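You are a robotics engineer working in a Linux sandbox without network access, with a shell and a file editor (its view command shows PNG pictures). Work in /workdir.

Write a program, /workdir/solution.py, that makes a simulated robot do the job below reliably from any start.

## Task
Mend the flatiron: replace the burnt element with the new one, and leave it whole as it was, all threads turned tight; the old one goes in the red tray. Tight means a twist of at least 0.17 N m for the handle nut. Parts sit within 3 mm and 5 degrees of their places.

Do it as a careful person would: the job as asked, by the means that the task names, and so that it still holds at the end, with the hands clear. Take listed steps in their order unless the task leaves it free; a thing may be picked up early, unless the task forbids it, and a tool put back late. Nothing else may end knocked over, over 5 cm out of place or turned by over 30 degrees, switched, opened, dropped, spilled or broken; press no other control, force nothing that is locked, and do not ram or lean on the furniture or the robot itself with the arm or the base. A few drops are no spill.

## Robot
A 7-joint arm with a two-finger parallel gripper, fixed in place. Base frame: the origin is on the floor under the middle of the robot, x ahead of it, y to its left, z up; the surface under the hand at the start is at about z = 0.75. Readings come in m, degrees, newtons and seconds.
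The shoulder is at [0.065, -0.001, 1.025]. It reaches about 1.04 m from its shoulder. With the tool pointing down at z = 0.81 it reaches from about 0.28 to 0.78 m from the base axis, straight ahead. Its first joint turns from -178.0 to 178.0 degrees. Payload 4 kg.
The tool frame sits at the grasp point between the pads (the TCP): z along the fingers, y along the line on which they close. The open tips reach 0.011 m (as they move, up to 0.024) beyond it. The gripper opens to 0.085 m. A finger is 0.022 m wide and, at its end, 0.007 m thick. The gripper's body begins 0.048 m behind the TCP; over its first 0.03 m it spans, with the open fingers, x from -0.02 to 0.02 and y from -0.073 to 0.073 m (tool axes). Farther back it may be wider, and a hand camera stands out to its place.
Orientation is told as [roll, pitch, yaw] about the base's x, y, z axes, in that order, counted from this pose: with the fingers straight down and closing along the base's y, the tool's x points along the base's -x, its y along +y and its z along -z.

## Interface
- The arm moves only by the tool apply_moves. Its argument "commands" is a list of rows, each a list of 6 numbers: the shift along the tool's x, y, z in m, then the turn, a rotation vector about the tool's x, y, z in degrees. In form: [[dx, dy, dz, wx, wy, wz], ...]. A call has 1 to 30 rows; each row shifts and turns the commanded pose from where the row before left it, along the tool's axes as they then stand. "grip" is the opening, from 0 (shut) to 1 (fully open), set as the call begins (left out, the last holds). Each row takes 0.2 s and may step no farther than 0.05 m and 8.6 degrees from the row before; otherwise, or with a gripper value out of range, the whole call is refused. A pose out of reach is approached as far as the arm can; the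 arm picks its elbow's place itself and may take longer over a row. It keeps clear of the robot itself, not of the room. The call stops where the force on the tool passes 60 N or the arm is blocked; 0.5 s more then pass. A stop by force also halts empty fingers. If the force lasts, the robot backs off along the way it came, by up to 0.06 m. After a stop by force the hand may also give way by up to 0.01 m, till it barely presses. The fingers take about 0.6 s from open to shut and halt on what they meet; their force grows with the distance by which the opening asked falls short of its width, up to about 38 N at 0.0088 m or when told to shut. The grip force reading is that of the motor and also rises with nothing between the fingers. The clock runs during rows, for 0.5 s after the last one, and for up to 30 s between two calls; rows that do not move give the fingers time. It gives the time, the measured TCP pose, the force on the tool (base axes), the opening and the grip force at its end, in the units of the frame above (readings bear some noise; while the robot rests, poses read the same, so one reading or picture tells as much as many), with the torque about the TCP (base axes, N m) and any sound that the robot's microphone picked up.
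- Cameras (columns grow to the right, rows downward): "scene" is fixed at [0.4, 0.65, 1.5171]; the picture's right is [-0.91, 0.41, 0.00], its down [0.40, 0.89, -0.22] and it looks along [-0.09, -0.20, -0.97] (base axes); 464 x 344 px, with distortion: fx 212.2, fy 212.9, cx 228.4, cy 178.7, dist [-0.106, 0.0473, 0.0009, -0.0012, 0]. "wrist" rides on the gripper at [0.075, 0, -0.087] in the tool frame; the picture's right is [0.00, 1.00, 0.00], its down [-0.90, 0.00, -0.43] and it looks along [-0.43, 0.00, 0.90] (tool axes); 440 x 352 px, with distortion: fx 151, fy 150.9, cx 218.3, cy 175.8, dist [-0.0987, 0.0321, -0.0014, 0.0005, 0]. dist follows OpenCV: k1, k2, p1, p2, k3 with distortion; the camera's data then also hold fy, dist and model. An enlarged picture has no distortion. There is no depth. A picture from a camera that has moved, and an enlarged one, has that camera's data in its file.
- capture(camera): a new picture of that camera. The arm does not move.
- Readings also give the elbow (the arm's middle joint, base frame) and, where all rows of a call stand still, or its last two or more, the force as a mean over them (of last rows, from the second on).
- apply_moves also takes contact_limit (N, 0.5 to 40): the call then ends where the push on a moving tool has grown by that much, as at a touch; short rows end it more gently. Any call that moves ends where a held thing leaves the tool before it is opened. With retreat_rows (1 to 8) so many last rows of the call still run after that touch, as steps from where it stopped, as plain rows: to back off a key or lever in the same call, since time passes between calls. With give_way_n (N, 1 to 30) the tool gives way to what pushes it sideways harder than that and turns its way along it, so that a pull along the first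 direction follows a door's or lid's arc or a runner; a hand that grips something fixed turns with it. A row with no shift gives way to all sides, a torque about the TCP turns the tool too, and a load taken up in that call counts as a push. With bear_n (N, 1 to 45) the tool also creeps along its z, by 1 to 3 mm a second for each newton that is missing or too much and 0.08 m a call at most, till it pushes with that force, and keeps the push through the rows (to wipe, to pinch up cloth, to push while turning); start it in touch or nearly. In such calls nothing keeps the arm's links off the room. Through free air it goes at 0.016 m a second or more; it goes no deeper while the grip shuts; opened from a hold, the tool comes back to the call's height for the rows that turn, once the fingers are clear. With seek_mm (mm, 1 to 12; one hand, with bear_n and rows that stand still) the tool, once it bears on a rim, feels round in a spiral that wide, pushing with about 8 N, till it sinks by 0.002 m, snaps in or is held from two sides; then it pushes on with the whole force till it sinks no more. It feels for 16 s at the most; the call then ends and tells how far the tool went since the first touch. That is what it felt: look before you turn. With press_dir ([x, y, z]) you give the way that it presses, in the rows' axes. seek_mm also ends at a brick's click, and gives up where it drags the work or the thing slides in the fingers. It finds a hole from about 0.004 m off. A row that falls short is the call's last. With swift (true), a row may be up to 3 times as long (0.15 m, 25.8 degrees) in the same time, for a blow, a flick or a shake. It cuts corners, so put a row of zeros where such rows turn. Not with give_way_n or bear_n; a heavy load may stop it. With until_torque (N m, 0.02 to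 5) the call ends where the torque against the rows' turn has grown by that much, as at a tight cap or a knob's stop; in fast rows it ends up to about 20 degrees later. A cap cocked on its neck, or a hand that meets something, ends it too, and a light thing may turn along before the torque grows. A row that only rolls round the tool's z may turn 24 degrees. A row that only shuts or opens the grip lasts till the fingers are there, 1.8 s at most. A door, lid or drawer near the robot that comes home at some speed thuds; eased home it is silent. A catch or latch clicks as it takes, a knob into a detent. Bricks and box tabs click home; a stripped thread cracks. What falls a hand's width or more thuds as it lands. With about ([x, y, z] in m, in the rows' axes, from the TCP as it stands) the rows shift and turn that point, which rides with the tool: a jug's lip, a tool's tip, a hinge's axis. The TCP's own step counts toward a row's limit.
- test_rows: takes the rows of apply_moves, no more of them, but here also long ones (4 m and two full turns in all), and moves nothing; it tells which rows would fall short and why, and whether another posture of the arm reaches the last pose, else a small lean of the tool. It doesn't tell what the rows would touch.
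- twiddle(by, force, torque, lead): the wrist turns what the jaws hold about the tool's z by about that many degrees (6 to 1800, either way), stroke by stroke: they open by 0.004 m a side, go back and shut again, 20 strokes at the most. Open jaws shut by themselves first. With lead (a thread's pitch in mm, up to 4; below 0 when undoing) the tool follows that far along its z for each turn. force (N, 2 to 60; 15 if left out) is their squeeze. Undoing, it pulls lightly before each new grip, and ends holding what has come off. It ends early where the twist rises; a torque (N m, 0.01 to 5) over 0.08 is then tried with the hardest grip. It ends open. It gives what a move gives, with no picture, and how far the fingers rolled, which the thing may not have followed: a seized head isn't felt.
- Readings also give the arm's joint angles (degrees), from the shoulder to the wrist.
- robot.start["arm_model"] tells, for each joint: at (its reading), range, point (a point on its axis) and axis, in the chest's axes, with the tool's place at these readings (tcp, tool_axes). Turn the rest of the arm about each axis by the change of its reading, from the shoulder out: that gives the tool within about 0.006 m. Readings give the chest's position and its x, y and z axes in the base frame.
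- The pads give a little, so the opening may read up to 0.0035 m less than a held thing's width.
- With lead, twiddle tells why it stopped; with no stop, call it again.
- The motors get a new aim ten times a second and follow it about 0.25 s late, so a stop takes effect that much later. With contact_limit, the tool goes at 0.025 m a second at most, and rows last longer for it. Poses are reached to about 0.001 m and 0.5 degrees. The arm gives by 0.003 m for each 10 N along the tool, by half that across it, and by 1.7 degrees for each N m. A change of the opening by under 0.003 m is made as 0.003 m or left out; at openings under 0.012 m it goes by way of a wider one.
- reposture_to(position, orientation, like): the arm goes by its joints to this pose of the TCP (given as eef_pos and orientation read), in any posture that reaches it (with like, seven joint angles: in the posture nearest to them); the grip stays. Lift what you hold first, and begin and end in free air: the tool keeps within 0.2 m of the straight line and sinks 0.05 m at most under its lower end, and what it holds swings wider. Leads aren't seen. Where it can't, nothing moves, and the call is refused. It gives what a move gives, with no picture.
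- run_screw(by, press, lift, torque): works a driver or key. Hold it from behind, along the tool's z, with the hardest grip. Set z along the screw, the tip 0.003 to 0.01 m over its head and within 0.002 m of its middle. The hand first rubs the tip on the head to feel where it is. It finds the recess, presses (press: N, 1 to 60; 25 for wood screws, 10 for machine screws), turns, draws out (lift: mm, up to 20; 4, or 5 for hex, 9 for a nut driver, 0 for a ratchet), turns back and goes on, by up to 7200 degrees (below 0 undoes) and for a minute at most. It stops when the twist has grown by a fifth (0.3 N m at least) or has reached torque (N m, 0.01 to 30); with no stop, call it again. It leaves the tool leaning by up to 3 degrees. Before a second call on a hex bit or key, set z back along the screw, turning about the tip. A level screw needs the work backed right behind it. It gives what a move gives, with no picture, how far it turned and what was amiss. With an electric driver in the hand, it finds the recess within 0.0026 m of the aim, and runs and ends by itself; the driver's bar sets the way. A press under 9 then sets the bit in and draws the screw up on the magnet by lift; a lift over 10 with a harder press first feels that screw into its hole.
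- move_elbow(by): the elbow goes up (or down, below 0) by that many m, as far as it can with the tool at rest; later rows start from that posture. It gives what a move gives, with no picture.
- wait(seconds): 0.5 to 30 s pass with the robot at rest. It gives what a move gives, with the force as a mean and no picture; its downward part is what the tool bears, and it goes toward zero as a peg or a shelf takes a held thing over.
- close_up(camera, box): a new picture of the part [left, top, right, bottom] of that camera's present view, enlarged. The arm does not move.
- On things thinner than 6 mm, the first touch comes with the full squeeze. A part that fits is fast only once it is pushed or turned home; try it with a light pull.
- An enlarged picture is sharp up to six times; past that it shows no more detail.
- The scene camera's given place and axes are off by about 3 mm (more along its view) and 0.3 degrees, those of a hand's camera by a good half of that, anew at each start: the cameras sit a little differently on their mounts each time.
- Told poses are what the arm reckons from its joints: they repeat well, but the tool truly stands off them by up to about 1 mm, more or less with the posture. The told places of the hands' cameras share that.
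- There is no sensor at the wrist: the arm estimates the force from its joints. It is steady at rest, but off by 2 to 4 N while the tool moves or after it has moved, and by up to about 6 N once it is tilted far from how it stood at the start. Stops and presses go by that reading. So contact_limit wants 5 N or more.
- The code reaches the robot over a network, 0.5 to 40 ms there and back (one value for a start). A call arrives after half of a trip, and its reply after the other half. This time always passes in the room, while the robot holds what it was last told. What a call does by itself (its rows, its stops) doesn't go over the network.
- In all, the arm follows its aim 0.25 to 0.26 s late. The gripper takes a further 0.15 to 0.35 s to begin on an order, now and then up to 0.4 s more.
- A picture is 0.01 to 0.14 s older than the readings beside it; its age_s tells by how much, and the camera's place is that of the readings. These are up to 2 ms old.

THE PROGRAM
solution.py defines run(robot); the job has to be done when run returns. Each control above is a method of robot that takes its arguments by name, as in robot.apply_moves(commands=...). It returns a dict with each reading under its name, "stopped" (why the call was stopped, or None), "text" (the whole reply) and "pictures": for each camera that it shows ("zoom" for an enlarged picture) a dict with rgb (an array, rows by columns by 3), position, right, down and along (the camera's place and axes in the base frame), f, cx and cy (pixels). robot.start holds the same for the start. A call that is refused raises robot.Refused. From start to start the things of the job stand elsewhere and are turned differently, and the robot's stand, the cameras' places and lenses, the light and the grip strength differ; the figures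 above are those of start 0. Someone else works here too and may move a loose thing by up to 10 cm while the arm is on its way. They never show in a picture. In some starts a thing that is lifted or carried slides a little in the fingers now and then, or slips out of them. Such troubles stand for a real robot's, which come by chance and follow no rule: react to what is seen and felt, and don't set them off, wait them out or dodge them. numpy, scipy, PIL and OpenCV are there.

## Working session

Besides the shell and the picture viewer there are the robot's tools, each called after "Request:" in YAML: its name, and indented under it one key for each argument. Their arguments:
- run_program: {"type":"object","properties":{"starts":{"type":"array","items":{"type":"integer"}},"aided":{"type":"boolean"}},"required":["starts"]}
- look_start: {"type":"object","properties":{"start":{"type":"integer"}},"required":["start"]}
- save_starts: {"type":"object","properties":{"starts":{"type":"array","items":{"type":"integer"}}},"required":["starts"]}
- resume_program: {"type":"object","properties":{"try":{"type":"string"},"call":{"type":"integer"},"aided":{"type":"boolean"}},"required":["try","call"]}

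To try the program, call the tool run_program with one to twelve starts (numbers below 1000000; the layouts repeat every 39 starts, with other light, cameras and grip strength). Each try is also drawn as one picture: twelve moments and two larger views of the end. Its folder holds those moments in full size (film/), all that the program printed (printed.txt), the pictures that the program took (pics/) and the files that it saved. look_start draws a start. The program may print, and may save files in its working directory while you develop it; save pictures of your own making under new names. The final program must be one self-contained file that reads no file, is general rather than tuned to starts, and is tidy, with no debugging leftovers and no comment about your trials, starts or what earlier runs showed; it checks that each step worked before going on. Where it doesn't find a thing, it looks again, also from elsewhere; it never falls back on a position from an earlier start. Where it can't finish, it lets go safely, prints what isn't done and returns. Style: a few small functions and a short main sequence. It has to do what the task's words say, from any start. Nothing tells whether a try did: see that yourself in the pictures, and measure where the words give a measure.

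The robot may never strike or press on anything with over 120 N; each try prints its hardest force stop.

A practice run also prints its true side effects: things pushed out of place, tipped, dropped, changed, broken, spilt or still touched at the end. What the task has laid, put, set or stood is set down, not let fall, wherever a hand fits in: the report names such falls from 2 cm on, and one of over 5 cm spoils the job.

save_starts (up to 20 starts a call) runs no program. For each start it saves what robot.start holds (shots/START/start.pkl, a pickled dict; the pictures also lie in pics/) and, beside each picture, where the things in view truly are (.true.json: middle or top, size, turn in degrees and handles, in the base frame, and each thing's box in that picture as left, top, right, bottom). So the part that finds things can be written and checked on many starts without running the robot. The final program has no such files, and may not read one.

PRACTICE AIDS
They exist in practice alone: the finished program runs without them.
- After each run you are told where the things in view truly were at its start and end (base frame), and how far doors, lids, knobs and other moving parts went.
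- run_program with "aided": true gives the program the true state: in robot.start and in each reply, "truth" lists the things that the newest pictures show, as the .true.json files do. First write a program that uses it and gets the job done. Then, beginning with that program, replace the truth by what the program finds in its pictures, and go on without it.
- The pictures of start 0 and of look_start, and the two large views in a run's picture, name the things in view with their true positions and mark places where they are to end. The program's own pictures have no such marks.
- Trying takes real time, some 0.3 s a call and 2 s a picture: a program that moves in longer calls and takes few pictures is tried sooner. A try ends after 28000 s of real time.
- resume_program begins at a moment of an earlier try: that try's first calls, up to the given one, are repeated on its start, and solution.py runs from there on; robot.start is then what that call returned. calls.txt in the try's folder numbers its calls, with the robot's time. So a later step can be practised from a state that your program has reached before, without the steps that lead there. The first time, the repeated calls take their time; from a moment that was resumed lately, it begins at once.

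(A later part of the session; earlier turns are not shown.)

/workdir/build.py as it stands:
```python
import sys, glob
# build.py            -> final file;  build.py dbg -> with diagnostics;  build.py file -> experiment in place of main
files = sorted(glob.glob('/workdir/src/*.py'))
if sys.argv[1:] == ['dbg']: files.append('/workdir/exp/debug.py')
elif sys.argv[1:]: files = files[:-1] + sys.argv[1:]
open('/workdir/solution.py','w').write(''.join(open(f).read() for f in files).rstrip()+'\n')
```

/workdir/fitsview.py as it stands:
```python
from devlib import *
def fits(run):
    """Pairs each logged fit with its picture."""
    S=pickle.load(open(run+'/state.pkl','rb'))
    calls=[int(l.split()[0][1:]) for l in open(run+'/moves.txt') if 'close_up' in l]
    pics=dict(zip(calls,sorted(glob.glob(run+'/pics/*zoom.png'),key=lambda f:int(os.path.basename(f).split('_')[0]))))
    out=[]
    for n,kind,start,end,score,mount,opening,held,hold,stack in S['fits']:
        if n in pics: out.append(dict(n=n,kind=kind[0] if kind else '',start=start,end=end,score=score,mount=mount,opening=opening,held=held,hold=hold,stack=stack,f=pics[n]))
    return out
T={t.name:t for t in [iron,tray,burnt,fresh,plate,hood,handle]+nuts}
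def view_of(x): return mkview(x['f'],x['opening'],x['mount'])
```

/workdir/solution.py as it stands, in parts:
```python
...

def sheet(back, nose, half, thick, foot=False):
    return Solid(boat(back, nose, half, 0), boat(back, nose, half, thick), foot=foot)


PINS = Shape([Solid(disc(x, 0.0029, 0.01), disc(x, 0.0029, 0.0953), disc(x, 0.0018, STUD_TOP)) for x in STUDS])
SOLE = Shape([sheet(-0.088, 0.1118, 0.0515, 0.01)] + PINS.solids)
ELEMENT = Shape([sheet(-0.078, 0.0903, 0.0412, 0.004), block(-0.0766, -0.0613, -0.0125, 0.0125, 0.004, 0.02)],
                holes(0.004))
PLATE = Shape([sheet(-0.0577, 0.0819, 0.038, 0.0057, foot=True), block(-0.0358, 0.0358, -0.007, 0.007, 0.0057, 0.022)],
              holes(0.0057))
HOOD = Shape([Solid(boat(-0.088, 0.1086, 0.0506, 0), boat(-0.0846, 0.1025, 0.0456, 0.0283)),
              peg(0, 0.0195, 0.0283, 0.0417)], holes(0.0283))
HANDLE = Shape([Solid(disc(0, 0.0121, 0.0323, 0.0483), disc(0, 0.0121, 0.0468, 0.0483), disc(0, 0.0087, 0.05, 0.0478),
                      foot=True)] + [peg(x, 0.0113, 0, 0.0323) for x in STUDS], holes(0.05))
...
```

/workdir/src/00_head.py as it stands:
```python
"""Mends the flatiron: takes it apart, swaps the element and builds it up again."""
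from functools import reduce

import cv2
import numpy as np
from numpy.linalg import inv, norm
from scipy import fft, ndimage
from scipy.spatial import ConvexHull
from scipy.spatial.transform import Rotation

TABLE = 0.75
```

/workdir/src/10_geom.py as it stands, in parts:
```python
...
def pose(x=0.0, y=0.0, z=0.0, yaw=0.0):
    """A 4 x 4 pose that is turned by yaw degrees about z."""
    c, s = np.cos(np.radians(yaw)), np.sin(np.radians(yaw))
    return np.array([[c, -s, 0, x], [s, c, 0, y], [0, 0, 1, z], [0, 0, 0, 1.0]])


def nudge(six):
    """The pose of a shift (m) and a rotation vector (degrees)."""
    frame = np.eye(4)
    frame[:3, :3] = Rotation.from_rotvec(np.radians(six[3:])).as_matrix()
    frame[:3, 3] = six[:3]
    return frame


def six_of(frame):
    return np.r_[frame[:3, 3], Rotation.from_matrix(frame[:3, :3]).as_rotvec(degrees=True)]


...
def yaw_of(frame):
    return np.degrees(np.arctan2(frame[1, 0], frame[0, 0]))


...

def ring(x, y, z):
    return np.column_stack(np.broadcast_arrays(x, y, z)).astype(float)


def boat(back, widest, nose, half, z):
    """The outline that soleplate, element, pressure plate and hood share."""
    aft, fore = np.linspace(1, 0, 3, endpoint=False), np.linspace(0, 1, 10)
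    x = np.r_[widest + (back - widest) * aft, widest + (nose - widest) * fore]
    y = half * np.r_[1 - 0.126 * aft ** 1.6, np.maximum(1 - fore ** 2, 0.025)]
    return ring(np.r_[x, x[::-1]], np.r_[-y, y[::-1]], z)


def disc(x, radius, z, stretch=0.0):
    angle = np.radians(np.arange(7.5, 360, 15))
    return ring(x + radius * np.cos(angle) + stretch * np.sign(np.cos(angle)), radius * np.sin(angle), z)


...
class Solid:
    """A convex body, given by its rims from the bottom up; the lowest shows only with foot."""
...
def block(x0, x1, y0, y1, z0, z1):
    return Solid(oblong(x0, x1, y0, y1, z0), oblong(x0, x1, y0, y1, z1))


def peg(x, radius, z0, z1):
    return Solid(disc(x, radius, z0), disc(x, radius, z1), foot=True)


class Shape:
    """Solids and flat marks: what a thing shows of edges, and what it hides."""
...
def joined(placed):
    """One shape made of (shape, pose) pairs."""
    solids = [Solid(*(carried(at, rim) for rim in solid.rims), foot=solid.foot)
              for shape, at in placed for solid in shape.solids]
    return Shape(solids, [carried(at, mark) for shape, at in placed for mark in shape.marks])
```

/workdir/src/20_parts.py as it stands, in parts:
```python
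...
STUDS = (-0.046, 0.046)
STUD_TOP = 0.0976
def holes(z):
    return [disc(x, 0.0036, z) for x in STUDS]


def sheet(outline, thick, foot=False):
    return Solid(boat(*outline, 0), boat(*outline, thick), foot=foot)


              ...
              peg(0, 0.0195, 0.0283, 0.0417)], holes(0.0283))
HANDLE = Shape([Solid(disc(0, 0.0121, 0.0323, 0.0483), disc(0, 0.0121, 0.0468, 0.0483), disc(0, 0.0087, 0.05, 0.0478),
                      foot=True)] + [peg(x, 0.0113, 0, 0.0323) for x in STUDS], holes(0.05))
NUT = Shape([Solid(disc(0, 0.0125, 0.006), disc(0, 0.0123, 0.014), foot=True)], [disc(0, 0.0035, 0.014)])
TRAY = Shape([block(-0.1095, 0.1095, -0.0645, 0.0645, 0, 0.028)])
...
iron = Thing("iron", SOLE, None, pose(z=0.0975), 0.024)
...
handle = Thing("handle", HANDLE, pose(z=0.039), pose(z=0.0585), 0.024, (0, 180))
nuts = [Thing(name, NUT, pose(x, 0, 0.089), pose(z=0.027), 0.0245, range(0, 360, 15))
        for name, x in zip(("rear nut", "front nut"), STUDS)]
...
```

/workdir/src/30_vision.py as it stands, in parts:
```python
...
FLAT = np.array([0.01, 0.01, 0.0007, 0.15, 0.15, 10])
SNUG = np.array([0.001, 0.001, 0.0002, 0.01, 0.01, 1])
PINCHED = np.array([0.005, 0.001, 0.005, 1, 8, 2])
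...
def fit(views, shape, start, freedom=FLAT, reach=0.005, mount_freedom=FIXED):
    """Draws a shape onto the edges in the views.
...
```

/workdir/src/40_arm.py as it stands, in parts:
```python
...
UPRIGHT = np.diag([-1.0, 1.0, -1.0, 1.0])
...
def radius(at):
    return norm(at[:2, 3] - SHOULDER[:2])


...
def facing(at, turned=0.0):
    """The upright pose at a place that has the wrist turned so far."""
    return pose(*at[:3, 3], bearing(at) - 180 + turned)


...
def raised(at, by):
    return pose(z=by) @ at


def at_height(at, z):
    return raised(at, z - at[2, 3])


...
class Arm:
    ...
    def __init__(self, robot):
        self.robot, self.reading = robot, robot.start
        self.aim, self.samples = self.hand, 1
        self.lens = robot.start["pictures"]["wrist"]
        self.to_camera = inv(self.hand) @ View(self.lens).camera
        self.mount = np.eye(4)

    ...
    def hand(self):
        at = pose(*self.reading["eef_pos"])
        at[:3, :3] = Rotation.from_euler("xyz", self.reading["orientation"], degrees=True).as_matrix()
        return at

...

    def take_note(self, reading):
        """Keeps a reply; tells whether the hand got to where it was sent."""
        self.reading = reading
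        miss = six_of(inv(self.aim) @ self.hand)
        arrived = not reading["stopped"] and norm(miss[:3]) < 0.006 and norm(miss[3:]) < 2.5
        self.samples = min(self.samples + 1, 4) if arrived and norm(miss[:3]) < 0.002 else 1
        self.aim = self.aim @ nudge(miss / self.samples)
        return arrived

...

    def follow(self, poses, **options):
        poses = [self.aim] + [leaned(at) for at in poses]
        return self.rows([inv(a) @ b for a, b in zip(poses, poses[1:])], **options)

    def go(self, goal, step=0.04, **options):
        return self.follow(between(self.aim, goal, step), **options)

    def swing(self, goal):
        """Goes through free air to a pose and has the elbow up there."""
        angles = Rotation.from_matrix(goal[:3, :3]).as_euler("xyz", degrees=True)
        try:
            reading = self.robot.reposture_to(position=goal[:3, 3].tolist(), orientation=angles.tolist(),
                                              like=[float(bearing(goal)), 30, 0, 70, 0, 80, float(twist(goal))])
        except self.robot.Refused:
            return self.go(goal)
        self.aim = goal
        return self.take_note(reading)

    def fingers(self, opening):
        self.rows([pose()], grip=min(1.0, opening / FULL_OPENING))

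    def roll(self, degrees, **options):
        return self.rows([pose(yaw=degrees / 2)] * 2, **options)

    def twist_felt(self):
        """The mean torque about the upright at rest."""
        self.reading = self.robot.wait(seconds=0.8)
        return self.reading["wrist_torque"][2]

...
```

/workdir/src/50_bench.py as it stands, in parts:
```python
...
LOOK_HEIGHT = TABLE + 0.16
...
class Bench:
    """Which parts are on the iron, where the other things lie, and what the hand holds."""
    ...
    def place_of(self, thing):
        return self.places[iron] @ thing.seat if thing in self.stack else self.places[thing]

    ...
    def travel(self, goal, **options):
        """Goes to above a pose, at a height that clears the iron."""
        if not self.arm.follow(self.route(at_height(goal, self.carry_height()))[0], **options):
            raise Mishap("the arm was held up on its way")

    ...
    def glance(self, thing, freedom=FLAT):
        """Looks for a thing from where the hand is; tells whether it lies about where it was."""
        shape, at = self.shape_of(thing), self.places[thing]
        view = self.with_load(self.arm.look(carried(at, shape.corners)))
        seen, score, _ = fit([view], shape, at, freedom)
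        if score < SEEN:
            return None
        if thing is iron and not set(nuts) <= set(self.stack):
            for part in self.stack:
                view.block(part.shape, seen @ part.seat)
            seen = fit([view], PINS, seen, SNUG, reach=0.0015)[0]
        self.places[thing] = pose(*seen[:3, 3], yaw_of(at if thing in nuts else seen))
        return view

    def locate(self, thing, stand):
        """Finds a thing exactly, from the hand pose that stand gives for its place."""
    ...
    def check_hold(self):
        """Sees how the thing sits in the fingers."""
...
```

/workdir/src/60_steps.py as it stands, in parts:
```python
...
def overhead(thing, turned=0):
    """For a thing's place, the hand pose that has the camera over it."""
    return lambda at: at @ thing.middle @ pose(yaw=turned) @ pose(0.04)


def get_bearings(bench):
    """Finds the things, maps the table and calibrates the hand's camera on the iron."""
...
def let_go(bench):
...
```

```bash
cd /workdir && python3 - <<'E'
s=open('src/10_geom.py').read()
s=s.replace("def boat(back, widest, nose, half, z):","def boat(back, nose, half, z, widest=-0.026):")
open('src/10_geom.py','w').write(s)
s=open('src/20_parts.py').read()
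i=s.index('def sheet'); j=s.index('HANDLE =')
s=s[:i]+'''def sheet(back, nose, half, thick, foot=False):
    return Solid(boat(back, nose, half, 0), boat(back, nose, half, thick), foot=foot)


PINS = Shape([Solid(disc(x, 0.0029, 0.01), disc(x, 0.0029, 0.0953), disc(x, 0.0018, STUD_TOP)) for x in STUDS])
SOLE = Shape([sheet(-0.088, 0.1118, 0.0515, 0.01)] + PINS.solids)
ELEMENT = Shape([sheet(-0.0778, 0.0902, 0.0411, 0.004), block(-0.0766, -0.0612, -0.0126, 0.0126, 0.004, 0.02)],
                holes(0.004))
PLATE = Shape([sheet(-0.0577, 0.082, 0.038, 0.006, foot=True), block(-0.036, 0.036, -0.007, 0.007, 0.006, 0.022)],
              holes(0.006))
HOOD = Shape([Solid(boat(-0.088, 0.1086, 0.0506, 0), boat(-0.0844, 0.1018, 0.0455, 0.0284)),
              peg(0, 0.0197, 0.0284, 0.0405)], holes(0.0284))
'''+s[j:]
s=s.replace("NUT = Shape([Solid(disc(0, 0.0125, 0.006), disc(0, 0.0123, 0.014), foot=True)], [disc(0, 0.0035, 0.014)])","NUT = Shape([Solid(disc(0, 0.0124, 0.005), disc(0, 0.012, 0.014), foot=True)], [disc(0, 0.0037, 0.014)])")
open('src/20_parts.py','w').write(s)
E
cat > t11.py <<'E'
from calib2 import *
import collections
allf=[x for r in ('44','59','41','39','40') for x in fits('runs/018_start'+r)]
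R=collections.defaultdict(list); sets=[]
for x,y in zip(allf,allf[1:]+allf[:1]):
    if x['kind']=='PINCHED':
        v=view_of(x); t=T[x['held']]; p,s,_=fit([v],t.shape,v.hand@inv(t.grip),PINCHED); R[t.name[-3:]].append(np.r_[mm(inv(t.grip),inv(v.hand)@p),s])
    if x['kind']=='FLAT' and y['kind']=='SNUG':
        v=view_of(x); st=[T[n] for n in x['stack']]
        if x['held']: v.block(T[x['held']].shape,v.hand@x['hold'])
        sh=joined([(SOLE,pose())]+[(p.shape,p.seat) for p in st]); p,s,_=fit([v],sh,y['end'])
        if len(st)<=1: sets.append((view_of(x),p,FLAT))
        for q in st: v.block(q.shape,p@q.seat)
        p2,s2,_=fit([v],PINS,p,SNUG,reach=.0015)
        R['iron %d %s'%(len(st),'aside' if x['held'] else 'over')].append(np.r_[mm(p,p2),s,s2,(p[2,3]-TABLE)*1e3])
for k,v in sorted(R.items()): print(k,len(v),np.mean(v,0).round(2),np.std(v,0).round(2),np.min(v,0)[6:8].round(2))
E
python3 t11.py
```

```text
ate 14 [-0.19 -0.12  0.36 -0.11  0.01  0.    0.73] [0.36 0.27 0.53 0.23 0.23 0.1  0.05] [0.63]
dle 12 [ 0.01 -0.12  0.32  0.1   0.12 -0.08  0.8 ] [0.54 0.2  0.49 0.24 0.22 0.21 0.04] [0.7]
ent 12 [ 0.06  0.08 -0.02 -0.04 -0.08 -0.29  0.85] [0.54 0.29 0.63 0.13 0.23 0.13 0.03] [0.77]
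iron 0 aside 3 [ 0.07 -0.03  0.07  0.    0.    0.03  0.87  0.83 -0.9 ] [0.05 0.05 0.05 0.   0.   0.09 0.03 0.03 1.  ] [0.83 0.79]
iron 1 aside 3 [ 0.1   0.    0.    0.    0.    0.27  0.83  0.71 -0.72] [0.08 0.16 0.   0.   0.   0.19 0.02 0.05 1.  ] [0.81 0.64]
iron 1 over 7 [-0.03  0.03  0.    0.    0.    0.03  0.83  0.57 -1.13] [0.21 0.1  0.   0.   0.   0.07 0.04 0.05 1.32] [0.77 0.5 ]
iron 2 aside 2 [-0.05 -0.05  0.    0.    0.   -0.2   0.77  0.81  0.39] [0.05 0.15 0.   0.   0.   0.1  0.05 0.02 1.1 ] [0.72 0.79]
iron 2 over 6 [ 0.2   0.03  0.    0.    0.    0.03  0.85  0.77 -1.06] [0.13 0.05 0.   0.   0.   0.05 0.06 0.06 0.93] [0.74 0.7 ]
iron 3 aside 2 [0.   0.5  0.   0.   0.   0.   0.8  0.76 0.4 ] [0.   0.2  0.   0.   0.   0.1  0.02 0.05 1.09] [0.79 0.71]
iron 3 over 6 [ 0.    0.1   0.    0.    0.    0.03  0.87  0.7  -0.12] [0.2  0.14 0.   0.   0.   0.2  0.02 0.05 0.84] [0.84 0.65]
iron 4 aside 2 [-0.35 -0.05  0.    0.    0.    0.05  0.83  0.73  0.02] [0.15 0.35 0.   0.   0.   0.05 0.03 0.04 0.46] [0.8  0.69]
iron 4 over 7 [0.09 0.09 0.   0.   0.   0.03 0.88 0.66 0.08] [0.22 0.22 0.   0.   0.   0.21 0.01 0.06 1.1 ] [0.86 0.58]
iron 5 aside 2 [-0.25  0.    0.    0.    0.   -0.05  0.81  0.73  0.25] [0.15 0.2  0.   0.   0.   0.15 0.04 0.05 1.03] [0.77 0.68]
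iron 5 over 7 [ 0.01  0.03  0.    0.    0.    0.04  0.88  0.64 -0.03] [0.03 0.22 0.   0.   0.   0.16 0.01 0.09 1.06] [0.86 0.48]
nut 28 [ 0.38 -0.09  0.62  0.01 -0.8  -0.03  0.79] [1.02 0.33 0.87 0.11 1.82 0.09 0.08] [0.69]
ood 12 [-0.52 -0.21 -0.27  0.06 -0.03  0.16  0.83] [0.33 0.31 0.29 0.17 0.13 0.2  0.03] [0.77]
```

```bash
cd /workdir && grep -h -o "stopped in row [0-9]*: .*" runs/018*/moves.txt | sed 's/row [0-9]*/row N/' | sort | uniq -c; grep -rh -i "short\|out of reach" runs/01[5-7]*/printed.txt | cut -c1-400 | head -5
python3 - <<'E'
s=open('src/20_parts.py').read()
s=s.replace("pose(z=0.027), 0.0245","pose(z=0.03), 0.0245")
open('src/20_parts.py','w').write(s)
s=open('src/50_bench.py').read()
s=s.replace("self.places[thing] = pose(*seen[:3, 3], yaw_of(at if thing in nuts else seen))","self.places[thing] = pose(*seen[:2, 3], at[2, 3], yaw_of(at if thing in nuts else seen))")
open('src/50_bench.py','w').write(s)
s=open('src/40_arm.py').read()
i=s.index('    def take_note'); j=s.index('    def follow')
s=s[:i]+'''    def take_note(self, reading, path):
        """Keeps the reply to a move along a path; tells whether the hand got to its end."""
        self.reading, self.aim, hand = reading, path[-1], self.hand
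        if reading["stopped"]:
            line = [a @ nudge(six_of(inv(a) @ b) * k / 20) for a, b in zip(path, path[1:]) for k in range(21)]
            self.aim = hand if "measured" in reading["stopped"] else min(line, key=lambda at: apart(at, hand))
        arrived = apart(self.aim, hand) < 0.012
        self.aim = self.aim @ nudge(six_of(inv(self.aim) @ hand) * (0.15 if arrived else 1))
        return arrived and not reading["stopped"]

    def rows(self, steps, **options):
        """Runs steps given as poses in the hand's frame; tells whether all of them ran."""
        rows = []
        for step in steps:
            six = six_of(step).round(8)
            count = int(np.ceil(max(norm(six[:3]) / 0.049, norm(six[3:]) / (8.5 if six[:5].any() else 23.9), 1)))
            rows += [inv(nudge(six * k / count)) @ nudge(six * (k + 1) / count) for k in range(count)]
        for first in range(0, len(rows), 30):
            batch = rows[first:first + 30]
            commands = [six_of(UPRIGHT @ row @ UPRIGHT).round(7).tolist() for row in batch]
            path = list(accumulate(batch, np.matmul, initial=self.aim))
            if not self.take_note(self.robot.apply_moves(commands=commands, **options), path):
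                return False
        return True

'''+s[j:]
s=s.replace("""        self.aim = goal
        return self.take_note(reading)""","        return self.take_note(reading, [self.aim, goal])")
s=s.replace("self.aim, self.samples = self.hand, 1","self.aim = self.hand")
open('src/40_arm.py','w').write(s)
s=open('src/00_head.py').read()
s=s.replace("from functools import reduce","from itertools import accumulate")
open('src/00_head.py','w').write(s)
s=open('src/10_geom.py').read()
s=s.replace("def ring(",'''def apart(a, b):
    """How far two poses differ, with a degree counted as 2 mm."""
    return norm(six_of(inv(a) @ b) * [1, 1, 1, 0.002, 0.002, 0.002])


def ring(''')
open('src/10_geom.py','w').write(s)
E
cat > exp/e4.py <<'E'
import pickle
def run(robot):
    bench = Bench(robot); arm = bench.arm
    get_bearings(bench)
    print('mount', (six_of(arm.mount)*[1e3,1e3,1e3,1,1,1]).round(1))
    out = {}
    def truth(r, at):
        n = min([t for t in r['truth'] if t['name']=='handle nut'], key=lambda t: norm(np.array(t['centre'][:2])-at[:2,3]))
        s = [t for t in r['truth'] if t['name'] in ('iron soleplate','iron handle')][0]
        return n['yaw'], s['yaw'], n['centre']
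    bench.locate(iron, overhead(iron))
    goal = bench.places[iron] @ iron.grip
    bench.travel(goal, grip=0.47); arm.go(raised(goal, .025)); arm.go(goal, step=.005, contact_limit=8); arm.fingers(0)
    L = []
    def rec(tag): L.append((tag, ((arm.hand-arm.aim)[:3,3]*1e3).round(1).tolist(), round(1e3*(arm.hand[2,3]-goal[2,3]),1), arm.reading['force'], arm.reading['orientation'][:2], [(t['foot_top_z'][0],t['tilt']) for t in arm.reading['truth'] if 'sole' in t['name']], arm.reading['stopped']))
    rec('grip')
    for z in (.01,.02,.03):
        arm.go(raised(goal, z), step=.003); rec('up')
    arm.rows([pose()]*5); rec('still')
    bench.held, bench.hold = iron, inv(iron.grip)
    try: bench.check_hold(); L.append((six_of(iron.grip@bench.hold)*[1e3,1e3,1e3,1,1,1]).round(1).tolist())
    except Mishap as e: L.append(str(e))
    arm.go(raised(goal, -.005), step=.002, contact_limit=6); rec('down')
    arm.go(raised(goal, -.005), step=.002, contact_limit=6); rec('down')
    arm.go(goal, step=.002); rec('down')
    let_go(bench)
    out['lift'] = L
    for nut in nuts:
        bench.locate(iron, overhead(iron))
        goal = facing(bench.place_of(nut) @ nut.grip, -100)
        if radius(goal) > .7: continue
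        bench.travel(goal, grip=0.47); arm.go(raised(goal, .025)); arm.go(goal, step=.005, contact_limit=8)
        rows = []
        def rec(tag): rows.append((tag, *truth(arm.reading, goal), arm.reading['orientation'][2], arm.reading['wrist_torque'], arm.reading['force'], arm.opening, arm.reading['eef_pos'], arm.reading['finger_force']))
        rec('open'); arm.fingers(0); rec('shut')
        arm.roll(200); rec('undone'); arm.roll(-120); rec('back')
        arm.fingers(.036)
        for k in range(4): arm.twist_felt(); rec('base')
        arm.roll(80); arm.fingers(0); rec('shut')
        for k in range(36): arm.roll(-4.5); rec('step')
        for k in range(4): arm.twist_felt(); rec('held')
        arm.fingers(.036)
        for k in range(4): arm.twist_felt(); rec('base')
        arm.go(at_height(arm.aim, LOOK_HEIGHT))
        out[nut.name] = rows
    pickle.dump(out, open('e4.pkl','wb'))
E
python3 build.py exp/e4.py
```

```text
     66 stopped in row N: the force on the tool changed by as much as was asked; the commanded pose now lies on the row's line, as far along as the tool got 
      2 stopped in row N: the held thing left the tool; the commanded pose is now the measured one 
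      5 stopped in row N: the torque grew by the amount asked; the commanded pose is now the measured one 
```

Request:
run_program:
  starts: [39,40,41,44,47,59,60,63,71,75]
  aided: true

```text
start 39: the program crashed; ended at 27 s after 10 calls; force stops 0; side effects: none; picture: runs/019_start39/film.png
truly, at the start (base frame, m): iron soleplate middle [0.354, 0.307, 0.799], turned -142.0 degrees; iron hood middle [0.354, 0.308, 0.782], turned -142.0 degrees; iron handle middle [0.363, 0.314, 0.814], turned -142.0 degrees; new element middle [0.246, 0.514, 0.76], turned 3.0 degrees; handle nut middle [0.399, 0.342, 0.846], turned -142.0 degrees; handle nut middle [0.326, 0.286, 0.846], turned -142.0 degrees; red tray top [0.553, 0.266, 0.754], turned 134.0 degrees; leaflet middle [0.011, 0.68, 0.874], turned -46.0 degrees
truly, at the end (base frame, m): iron soleplate middle [0.354, 0.307, 0.799], turned -142.0 degrees; iron hood middle [0.354, 0.308, 0.782], turned -142.0 degrees; iron handle middle [0.363, 0.314, 0.814], turned -142.0 degrees; new element middle [0.246, 0.514, 0.76], turned 3.0 degrees; handle nut middle [0.399, 0.342, 0.846], turned -142.0 degrees; handle nut middle [0.326, 0.286, 0.846], turned -142.0 degrees; red tray top [0.553, 0.266, 0.754], turned 134.0 degrees; red tray middle [0.553, 0.266, 0.764], turned -46.0 degrees
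Traceback (most recent call last):
  File "solution.py", line 971, in run
    get_bearings(bench)
    ~~~~~~~~~~~~^^^^^^^
  File "solution.py", line 765, in get_bearings
    views = [bench.locate(iron, overhead(iron, turned)) for turned in (-75, 0, 75)]
             ~~~~~~~~~~~~^^^^^^^^^^^^^^^^^^^^^^^^^^^^^^
  File "solution.py", line 726, in locate
    self.travel(stand(self.places[thing]))
    ~~~~~~~~~~~^^^^^^^^^^^^^^^^^^^^^^^^^^^
  File "solution.py", line 679, in travel
    raise Mishap("the arm was held up on its way")
<run_path>.Mishap: the arm was held up on its way

start 40: the program crashed; ended at 26 s after 10 calls; force stops 0; side effects: none; picture: runs/019_start40/film.png
truly, at the start (base frame, m): iron soleplate middle [0.522, 0.309, 0.799], turned -137.0 degrees; iron hood middle [0.523, 0.309, 0.782], turned -137.0 degrees; iron handle middle [0.53, 0.317, 0.814], turned -137.0 degrees; new element middle [0.416, 0.461, 0.76], turned 175.0 degrees; handle nut middle [0.564, 0.348, 0.846], turned -137.0 degrees; handle nut middle [0.497, 0.285, 0.846], turned -137.0 degrees; red tray top [0.747, 0.283, 0.754], turned 145.0 degrees; leaflet middle [0.27, 0.707, 0.874], turned -41.0 degrees
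truly, at the end (base frame, m): iron soleplate middle [0.522, 0.309, 0.799], turned -137.0 degrees; iron hood middle [0.523, 0.309, 0.782], turned -137.0 degrees; iron handle middle [0.53, 0.317, 0.814], turned -137.0 degrees; new element middle [0.416, 0.461, 0.76], turned 175.0 degrees; handle nut middle [0.564, 0.348, 0.846], turned -137.0 degrees; handle nut middle [0.497, 0.285, 0.846], turned -137.0 degrees; red tray top [0.747, 0.283, 0.754], turned 145.0 degrees; red tray middle [0.747, 0.283, 0.764], turned -35.0 degrees
Traceback (most recent call last):
  File "solution.py", line 971, in run
    get_bearings(bench)
    ~~~~~~~~~~~~^^^^^^^
  File "solution.py", line 765, in get_bearings
    views = [bench.locate(iron, overhead(iron, turned)) for turned in (-75, 0, 75)]
             ~~~~~~~~~~~~^^^^^^^^^^^^^^^^^^^^^^^^^^^^^^
  File "solution.py", line 726, in locate
    self.travel(stand(self.places[thing]))
    ~~~~~~~~~~~^^^^^^^^^^^^^^^^^^^^^^^^^^^
  File "solution.py", line 679, in travel
    raise Mishap("the arm was held up on its way")
<run_path>.Mishap: the arm was held up on its way

start 41: the program crashed; ended at 27 s after 10 calls; force stops 0; side effects: none; picture: runs/019_start41/film.png
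truly, at the start (base frame, m): iron soleplate middle [0.336, 0.377, 0.799], turned 165.0 degrees; iron hood middle [0.337, 0.377, 0.782], turned 165.0 degrees; iron handle middle [0.347, 0.374, 0.814], turned 165.0 degrees; new element middle [0.075, 0.528, 0.76], turned -50.0 degrees; handle nut middle [0.391, 0.362, 0.846], turned 165.0 degrees; handle nut middle [0.302, 0.386, 0.846], turned 165.0 degrees; red tray top [0.568, 0.235, 0.754], turned 145.0 degrees
truly, at the end (base frame, m): iron soleplate middle [0.336, 0.377, 0.799], turned 165.0 degrees; iron hood middle [0.337, 0.377, 0.782], turned 165.0 degrees; iron handle middle [0.347, 0.374, 0.814], turned 165.0 degrees; new element middle [0.075, 0.528, 0.76], turned -50.0 degrees; handle nut middle [0.391, 0.362, 0.846], turned 165.0 degrees; handle nut middle [0.302, 0.386, 0.846], turned 165.0 degrees; red tray top [0.568, 0.235, 0.754], turned 145.0 degrees; red tray middle [0.568, 0.235, 0.764], turned -35.0 degrees
Traceback (most recent call last):
  File "solution.py", line 971, in run
    get_bearings(bench)
    ~~~~~~~~~~~~^^^^^^^
  File "solution.py", line 765, in get_bearings
    views = [bench.locate(iron, overhead(iron, turned)) for turned in (-75, 0, 75)]
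             ~~~~~~~~~~~~^^^^^^^^^^^^^^^^^^^^^^^^^^^^^^
  File "solution.py", line 726, in locate
    self.travel(stand(self.places[thing]))
    ~~~~~~~~~~~^^^^^^^^^^^^^^^^^^^^^^^^^^^
  File "solution.py", line 679, in travel
    raise Mishap("the arm was held up on its way")
<run_path>.Mishap: the arm was held up on its way

start 44: the program crashed; ended at 26 s after 10 calls; force stops 0; side effects: none; picture: runs/019_start44/film.png
truly, at the start (base frame, m): iron soleplate middle [0.485, 0.429, 0.799], turned -123.0 degrees; iron hood middle [0.485, 0.43, 0.782], turned -123.0 degrees; iron handle middle [0.491, 0.439, 0.814], turned -123.0 degrees; new element middle [0.287, 0.544, 0.76], turned 62.0 degrees; handle nut middle [0.516, 0.477, 0.846], turned -123.0 degrees; handle nut middle [0.466, 0.4, 0.846], turned -123.0 degrees; red tray top [0.662, 0.326, 0.754], turned 139.0 degrees; red tray middle [0.662, 0.326, 0.764], turned -41.0 degrees
truly, at the end (base frame, m): iron soleplate middle [0.485, 0.429, 0.799], turned -123.0 degrees; iron hood middle [0.485, 0.43, 0.782], turned -123.0 degrees; iron handle middle [0.491, 0.439, 0.814], turned -123.0 degrees; new element middle [0.287, 0.544, 0.76], turned 62.0 degrees; handle nut middle [0.516, 0.477, 0.846], turned -123.0 degrees; handle nut middle [0.466, 0.4, 0.846], turned -123.0 degrees; red tray top [0.662, 0.326, 0.754], turned 139.0 degrees; red tray middle [0.662, 0.326, 0.764], turned -41.0 degrees
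Traceback (most recent call last):
  File "solution.py", line 971, in run
    get_bearings(bench)
    ~~~~~~~~~~~~^^^^^^^
  File "solution.py", line 765, in get_bearings
    views = [bench.locate(iron, overhead(iron, turned)) for turned in (-75, 0, 75)]
             ~~~~~~~~~~~~^^^^^^^^^^^^^^^^^^^^^^^^^^^^^^
  File "solution.py", line 726, in locate
    self.travel(stand(self.places[thing]))
    ~~~~~~~~~~~^^^^^^^^^^^^^^^^^^^^^^^^^^^
  File "solution.py", line 679, in travel
    raise Mishap("the arm was held up on its way")
<run_path>.Mishap: the arm was held up on its way

start 47: the program crashed; ended at 27 s after 10 calls; force stops 0; side effects: none; picture: runs/019_start47/film.png
truly, at the start (base frame, m): iron soleplate middle [0.521, 0.454, 0.799], turned -133.0 degrees; iron hood middle [0.522, 0.454, 0.782], turned -133.0 degrees; iron handle middle [0.529, 0.462, 0.814], turned -133.0 degrees; new element middle [0.288, 0.431, 0.76], turned 148.0 degrees; handle nut middle [0.56, 0.496, 0.846], turned -133.0 degrees; handle nut middle [0.498, 0.428, 0.846], turned -133.0 degrees; red tray top [0.673, 0.26, 0.754], turned 151.0 degrees; red tray middle [0.673, 0.26, 0.764], turned -29.0 degrees
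truly, at the end (base frame, m): iron soleplate middle [0.521, 0.454, 0.799], turned -133.0 degrees; iron hood middle [0.522, 0.454, 0.782], turned -133.0 degrees; iron handle middle [0.529, 0.462, 0.814], turned -133.0 degrees; new element middle [0.288, 0.431, 0.76], turned 148.0 degrees; handle nut middle [0.56, 0.496, 0.846], turned -133.0 degrees; handle nut middle [0.498, 0.428, 0.846], turned -133.0 degrees; red tray top [0.673, 0.26, 0.754], turned 151.0 degrees; leaflet middle [0.301, 0.669, 0.874], turned -41.0 degrees; box middle [0.429, 0.954, 0.825], turned 113.0 degrees; upturned basket middle [0.582, 0.716, 0.786], turned 150.0 degrees
Traceback (most recent call last):
  File "solution.py", line 971, in run
    get_bearings(bench)
    ~~~~~~~~~~~~^^^^^^^
  File "solution.py", line 765, in get_bearings
    views = [bench.locate(iron, overhead(iron, turned)) for turned in (-75, 0, 75)]
             ~~~~~~~~~~~~^^^^^^^^^^^^^^^^^^^^^^^^^^^^^^
  File "solution.py", line 726, in locate
    self.travel(stand(self.places[thing]))
    ~~~~~~~~~~~^^^^^^^^^^^^^^^^^^^^^^^^^^^
  File "solution.py", line 679, in travel
    raise Mishap("the arm was held up on its way")
<run_path>.Mishap: the arm was held up on its way

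start 59: the program crashed; ended at 26 s after 10 calls; force stops 0; side effects: none; picture: runs/019_start59/film.png
truly, at the start (base frame, m): iron soleplate middle [0.516, 0.267, 0.799], turned -121.0 degrees; iron hood middle [0.516, 0.267, 0.782], turned -121.0 degrees; iron handle middle [0.521, 0.276, 0.814], turned -121.0 degrees; new element middle [0.345, 0.345, 0.76], turned 3.0 degrees; handle nut middle [0.545, 0.316, 0.846], turned -121.0 degrees; handle nut middle [0.498, 0.237, 0.846], turned -121.0 degrees; red tray top [0.716, 0.183, 0.754], turned 113.0 degrees; red tray middle [0.716, 0.183, 0.764], turned -67.0 degrees
truly, at the end (base frame, m): iron soleplate middle [0.516, 0.267, 0.799], turned -121.0 degrees; iron hood middle [0.516, 0.267, 0.782], turned -121.0 degrees; iron handle middle [0.521, 0.276, 0.814], turned -121.0 degrees; new element middle [0.345, 0.345, 0.76], turned 3.0 degrees; handle nut middle [0.545, 0.316, 0.846], turned -121.0 degrees; handle nut middle [0.498, 0.237, 0.846], turned -121.0 degrees; red tray top [0.716, 0.183, 0.754], turned 113.0 degrees; leaflet middle [0.244, 0.608, 0.874], turned -44.0 degrees; upturned basket middle [0.547, 0.61, 0.786], turned 150.0 degrees; box middle [0.393, 0.848, 0.825], turned 113.0 degrees
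Traceback (most recent call last):
  File "solution.py", line 971, in run
    get_bearings(bench)
    ~~~~~~~~~~~~^^^^^^^
  File "solution.py", line 765, in get_bearings
    views = [bench.locate(iron, overhead(iron, turned)) for turned in (-75, 0, 75)]
             ~~~~~~~~~~~~^^^^^^^^^^^^^^^^^^^^^^^^^^^^^^
  File "solution.py", line 726, in locate
    self.travel(stand(self.places[thing]))
    ~~~~~~~~~~~^^^^^^^^^^^^^^^^^^^^^^^^^^^
  File "solution.py", line 679, in travel
    raise Mishap("the arm was held up on its way")
<run_path>.Mishap: the arm was held up on its way

start 60: the program crashed; ended at 27 s after 10 calls; force stops 0; side effects: none; picture: runs/019_start60/film.png
truly, at the start (base frame, m): iron soleplate middle [0.467, 0.237, 0.799], turned -164.0 degrees; iron hood middle [0.468, 0.237, 0.782], turned -164.0 degrees; iron handle middle [0.478, 0.24, 0.814], turned -164.0 degrees; new element middle [0.165, 0.43, 0.76], turned 126.0 degrees; handle nut middle [0.522, 0.253, 0.846], turned -164.0 degrees; handle nut middle [0.434, 0.227, 0.846], turned -164.0 degrees; red tray top [0.707, 0.145, 0.754], turned 136.0 degrees; leaflet middle [0.266, 0.576, 0.874], turned -45.0 degrees; upturned basket middle [0.547, 0.61, 0.786], turned 150.0 degrees; red tray middle [0.707, 0.145, 0.764], turned -44.0 degrees
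truly, at the end (base frame, m): iron soleplate middle [0.467, 0.237, 0.799], turned -164.0 degrees; iron hood middle [0.468, 0.237, 0.782], turned -164.0 degrees; iron handle middle [0.478, 0.24, 0.814], turned -164.0 degrees; new element middle [0.165, 0.43, 0.76], turned 126.0 degrees; handle nut middle [0.522, 0.253, 0.846], turned -164.0 degrees; handle nut middle [0.434, 0.227, 0.846], turned -164.0 degrees; red tray top [0.707, 0.145, 0.754], turned 136.0 degrees; red tray middle [0.707, 0.145, 0.764], turned -44.0 degrees
Traceback (most recent call last):
  File "solution.py", line 971, in run
    get_bearings(bench)
    ~~~~~~~~~~~~^^^^^^^
  File "solution.py", line 765, in get_bearings
    views = [bench.locate(iron, overhead(iron, turned)) for turned in (-75, 0, 75)]
             ~~~~~~~~~~~~^^^^^^^^^^^^^^^^^^^^^^^^^^^^^^
  File "solution.py", line 726, in locate
    self.travel(stand(self.places[thing]))
    ~~~~~~~~~~~^^^^^^^^^^^^^^^^^^^^^^^^^^^
  File "solution.py", line 679, in travel
    raise Mishap("the arm was held up on its way")
<run_path>.Mishap: the arm was held up on its way

start 63: the program crashed; ended at 25 s after 10 calls; force stops 0; side effects: none; picture: runs/019_start63/film.png
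truly, at the start (base frame, m): iron soleplate middle [0.53, 0.304, 0.799], turned -133.0 degrees; iron hood middle [0.53, 0.304, 0.782], turned -133.0 degrees; iron handle middle [0.537, 0.312, 0.814], turned -133.0 degrees; new element middle [0.394, 0.395, 0.76], turned 8.0 degrees; handle nut middle [0.569, 0.345, 0.846], turned -133.0 degrees; handle nut middle [0.506, 0.278, 0.846], turned -133.0 degrees; red tray top [0.662, 0.155, 0.754], turned 129.0 degrees
truly, at the end (base frame, m): iron soleplate middle [0.53, 0.304, 0.799], turned -133.0 degrees; iron hood middle [0.53, 0.304, 0.782], turned -133.0 degrees; iron handle middle [0.537, 0.312, 0.814], turned -133.0 degrees; new element middle [0.394, 0.395, 0.76], turned 8.0 degrees; handle nut middle [0.569, 0.345, 0.846], turned -133.0 degrees; handle nut middle [0.506, 0.278, 0.846], turned -133.0 degrees; red tray top [0.662, 0.155, 0.754], turned 129.0 degrees; red tray middle [0.662, 0.155, 0.764], turned -51.0 degrees
Traceback (most recent call last):
  File "solution.py", line 971, in run
    get_bearings(bench)
    ~~~~~~~~~~~~^^^^^^^
  File "solution.py", line 765, in get_bearings
    views = [bench.locate(iron, overhead(iron, turned)) for turned in (-75, 0, 75)]
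             ~~~~~~~~~~~~^^^^^^^^^^^^^^^^^^^^^^^^^^^^^^
  File "solution.py", line 726, in locate
    self.travel(stand(self.places[thing]))
    ~~~~~~~~~~~^^^^^^^^^^^^^^^^^^^^^^^^^^^
  File "solution.py", line 679, in travel
    raise Mishap("the arm was held up on its way")
<run_path>.Mishap: the arm was held up on its way

start 71: the program crashed; ended at 26 s after 10 calls; force stops 0; side effects: none; picture: runs/019_start71/film.png
truly, at the start (base frame, m): iron soleplate middle [0.332, 0.306, 0.799], turned -80.0 degrees; iron hood middle [0.331, 0.306, 0.782], turned -80.0 degrees; iron handle middle [0.33, 0.317, 0.814], turned -80.0 degrees; new element middle [0.127, 0.5, 0.76], turned -46.0 degrees; handle nut middle [0.322, 0.362, 0.846], turned -80.0 degrees; handle nut middle [0.337, 0.271, 0.846], turned -80.0 degrees; red tray top [0.544, 0.194, 0.754], turned 142.0 degrees; leaflet middle [0.135, 0.726, 0.874], turned -45.0 degrees
truly, at the end (base frame, m): iron soleplate middle [0.332, 0.306, 0.799], turned -80.0 degrees; iron hood middle [0.331, 0.306, 0.782], turned -80.0 degrees; iron handle middle [0.33, 0.317, 0.814], turned -80.0 degrees; new element middle [0.127, 0.5, 0.76], turned -46.0 degrees; handle nut middle [0.322, 0.362, 0.846], turned -80.0 degrees; handle nut middle [0.337, 0.271, 0.846], turned -80.0 degrees; red tray top [0.544, 0.194, 0.754], turned 142.0 degrees; red tray middle [0.544, 0.194, 0.764], turned -38.0 degrees
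Traceback (most recent call last):
  File "solution.py", line 971, in run
    get_bearings(bench)
    ~~~~~~~~~~~~^^^^^^^
  File "solution.py", line 765, in get_bearings
    views = [bench.locate(iron, overhead(iron, turned)) for turned in (-75, 0, 75)]
             ~~~~~~~~~~~~^^^^^^^^^^^^^^^^^^^^^^^^^^^^^^
  File "solution.py", line 726, in locate
    self.travel(stand(self.places[thing]))
    ~~~~~~~~~~~^^^^^^^^^^^^^^^^^^^^^^^^^^^
  File "solution.py", line 679, in travel
    raise Mishap("the arm was held up on its way")
<run_path>.Mishap: the arm was held up on its way

start 75: the program crashed; ended at 24 s after 10 calls; force stops 0; side effects: none; picture: runs/019_start75/film.png
truly, at the start (base frame, m): iron soleplate middle [0.595, 0.304, 0.799], turned -126.0 degrees; iron hood middle [0.596, 0.304, 0.782], turned -126.0 degrees; iron handle middle [0.602, 0.312, 0.814], turned -126.0 degrees; new element middle [0.449, 0.409, 0.76], turned 179.0 degrees; handle nut middle [0.629, 0.35, 0.846], turned -126.0 degrees; handle nut middle [0.575, 0.275, 0.846], turned -126.0 degrees; red tray top [0.823, 0.246, 0.754], turned 130.0 degrees
truly, at the end (base frame, m): iron soleplate middle [0.595, 0.304, 0.799], turned -126.0 degrees; iron hood middle [0.596, 0.304, 0.782], turned -126.0 degrees; iron handle middle [0.602, 0.312, 0.814], turned -126.0 degrees; new element middle [0.449, 0.409, 0.76], turned 179.0 degrees; handle nut middle [0.629, 0.35, 0.846], turned -126.0 degrees; handle nut middle [0.575, 0.275, 0.846], turned -126.0 degrees; red tray top [0.823, 0.246, 0.754], turned 130.0 degrees; red tray middle [0.823, 0.246, 0.764], turned -50.0 degrees
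Traceback (most recent call last):
  File "solution.py", line 971, in run
    get_bearings(bench)
    ~~~~~~~~~~~~^^^^^^^
  File "solution.py", line 765, in get_bearings
    views = [bench.locate(iron, overhead(iron, turned)) for turned in (-75, 0, 75)]
             ~~~~~~~~~~~~^^^^^^^^^^^^^^^^^^^^^^^^^^^^^^
  File "solution.py", line 726, in locate
    self.travel(stand(self.places[thing]))
    ~~~~~~~~~~~^^^^^^^^^^^^^^^^^^^^^^^^^^^
  File "solution.py", line 679, in travel
    raise Mishap("the arm was held up on its way")
<run_path>.Mishap: the arm was held up on its way
```

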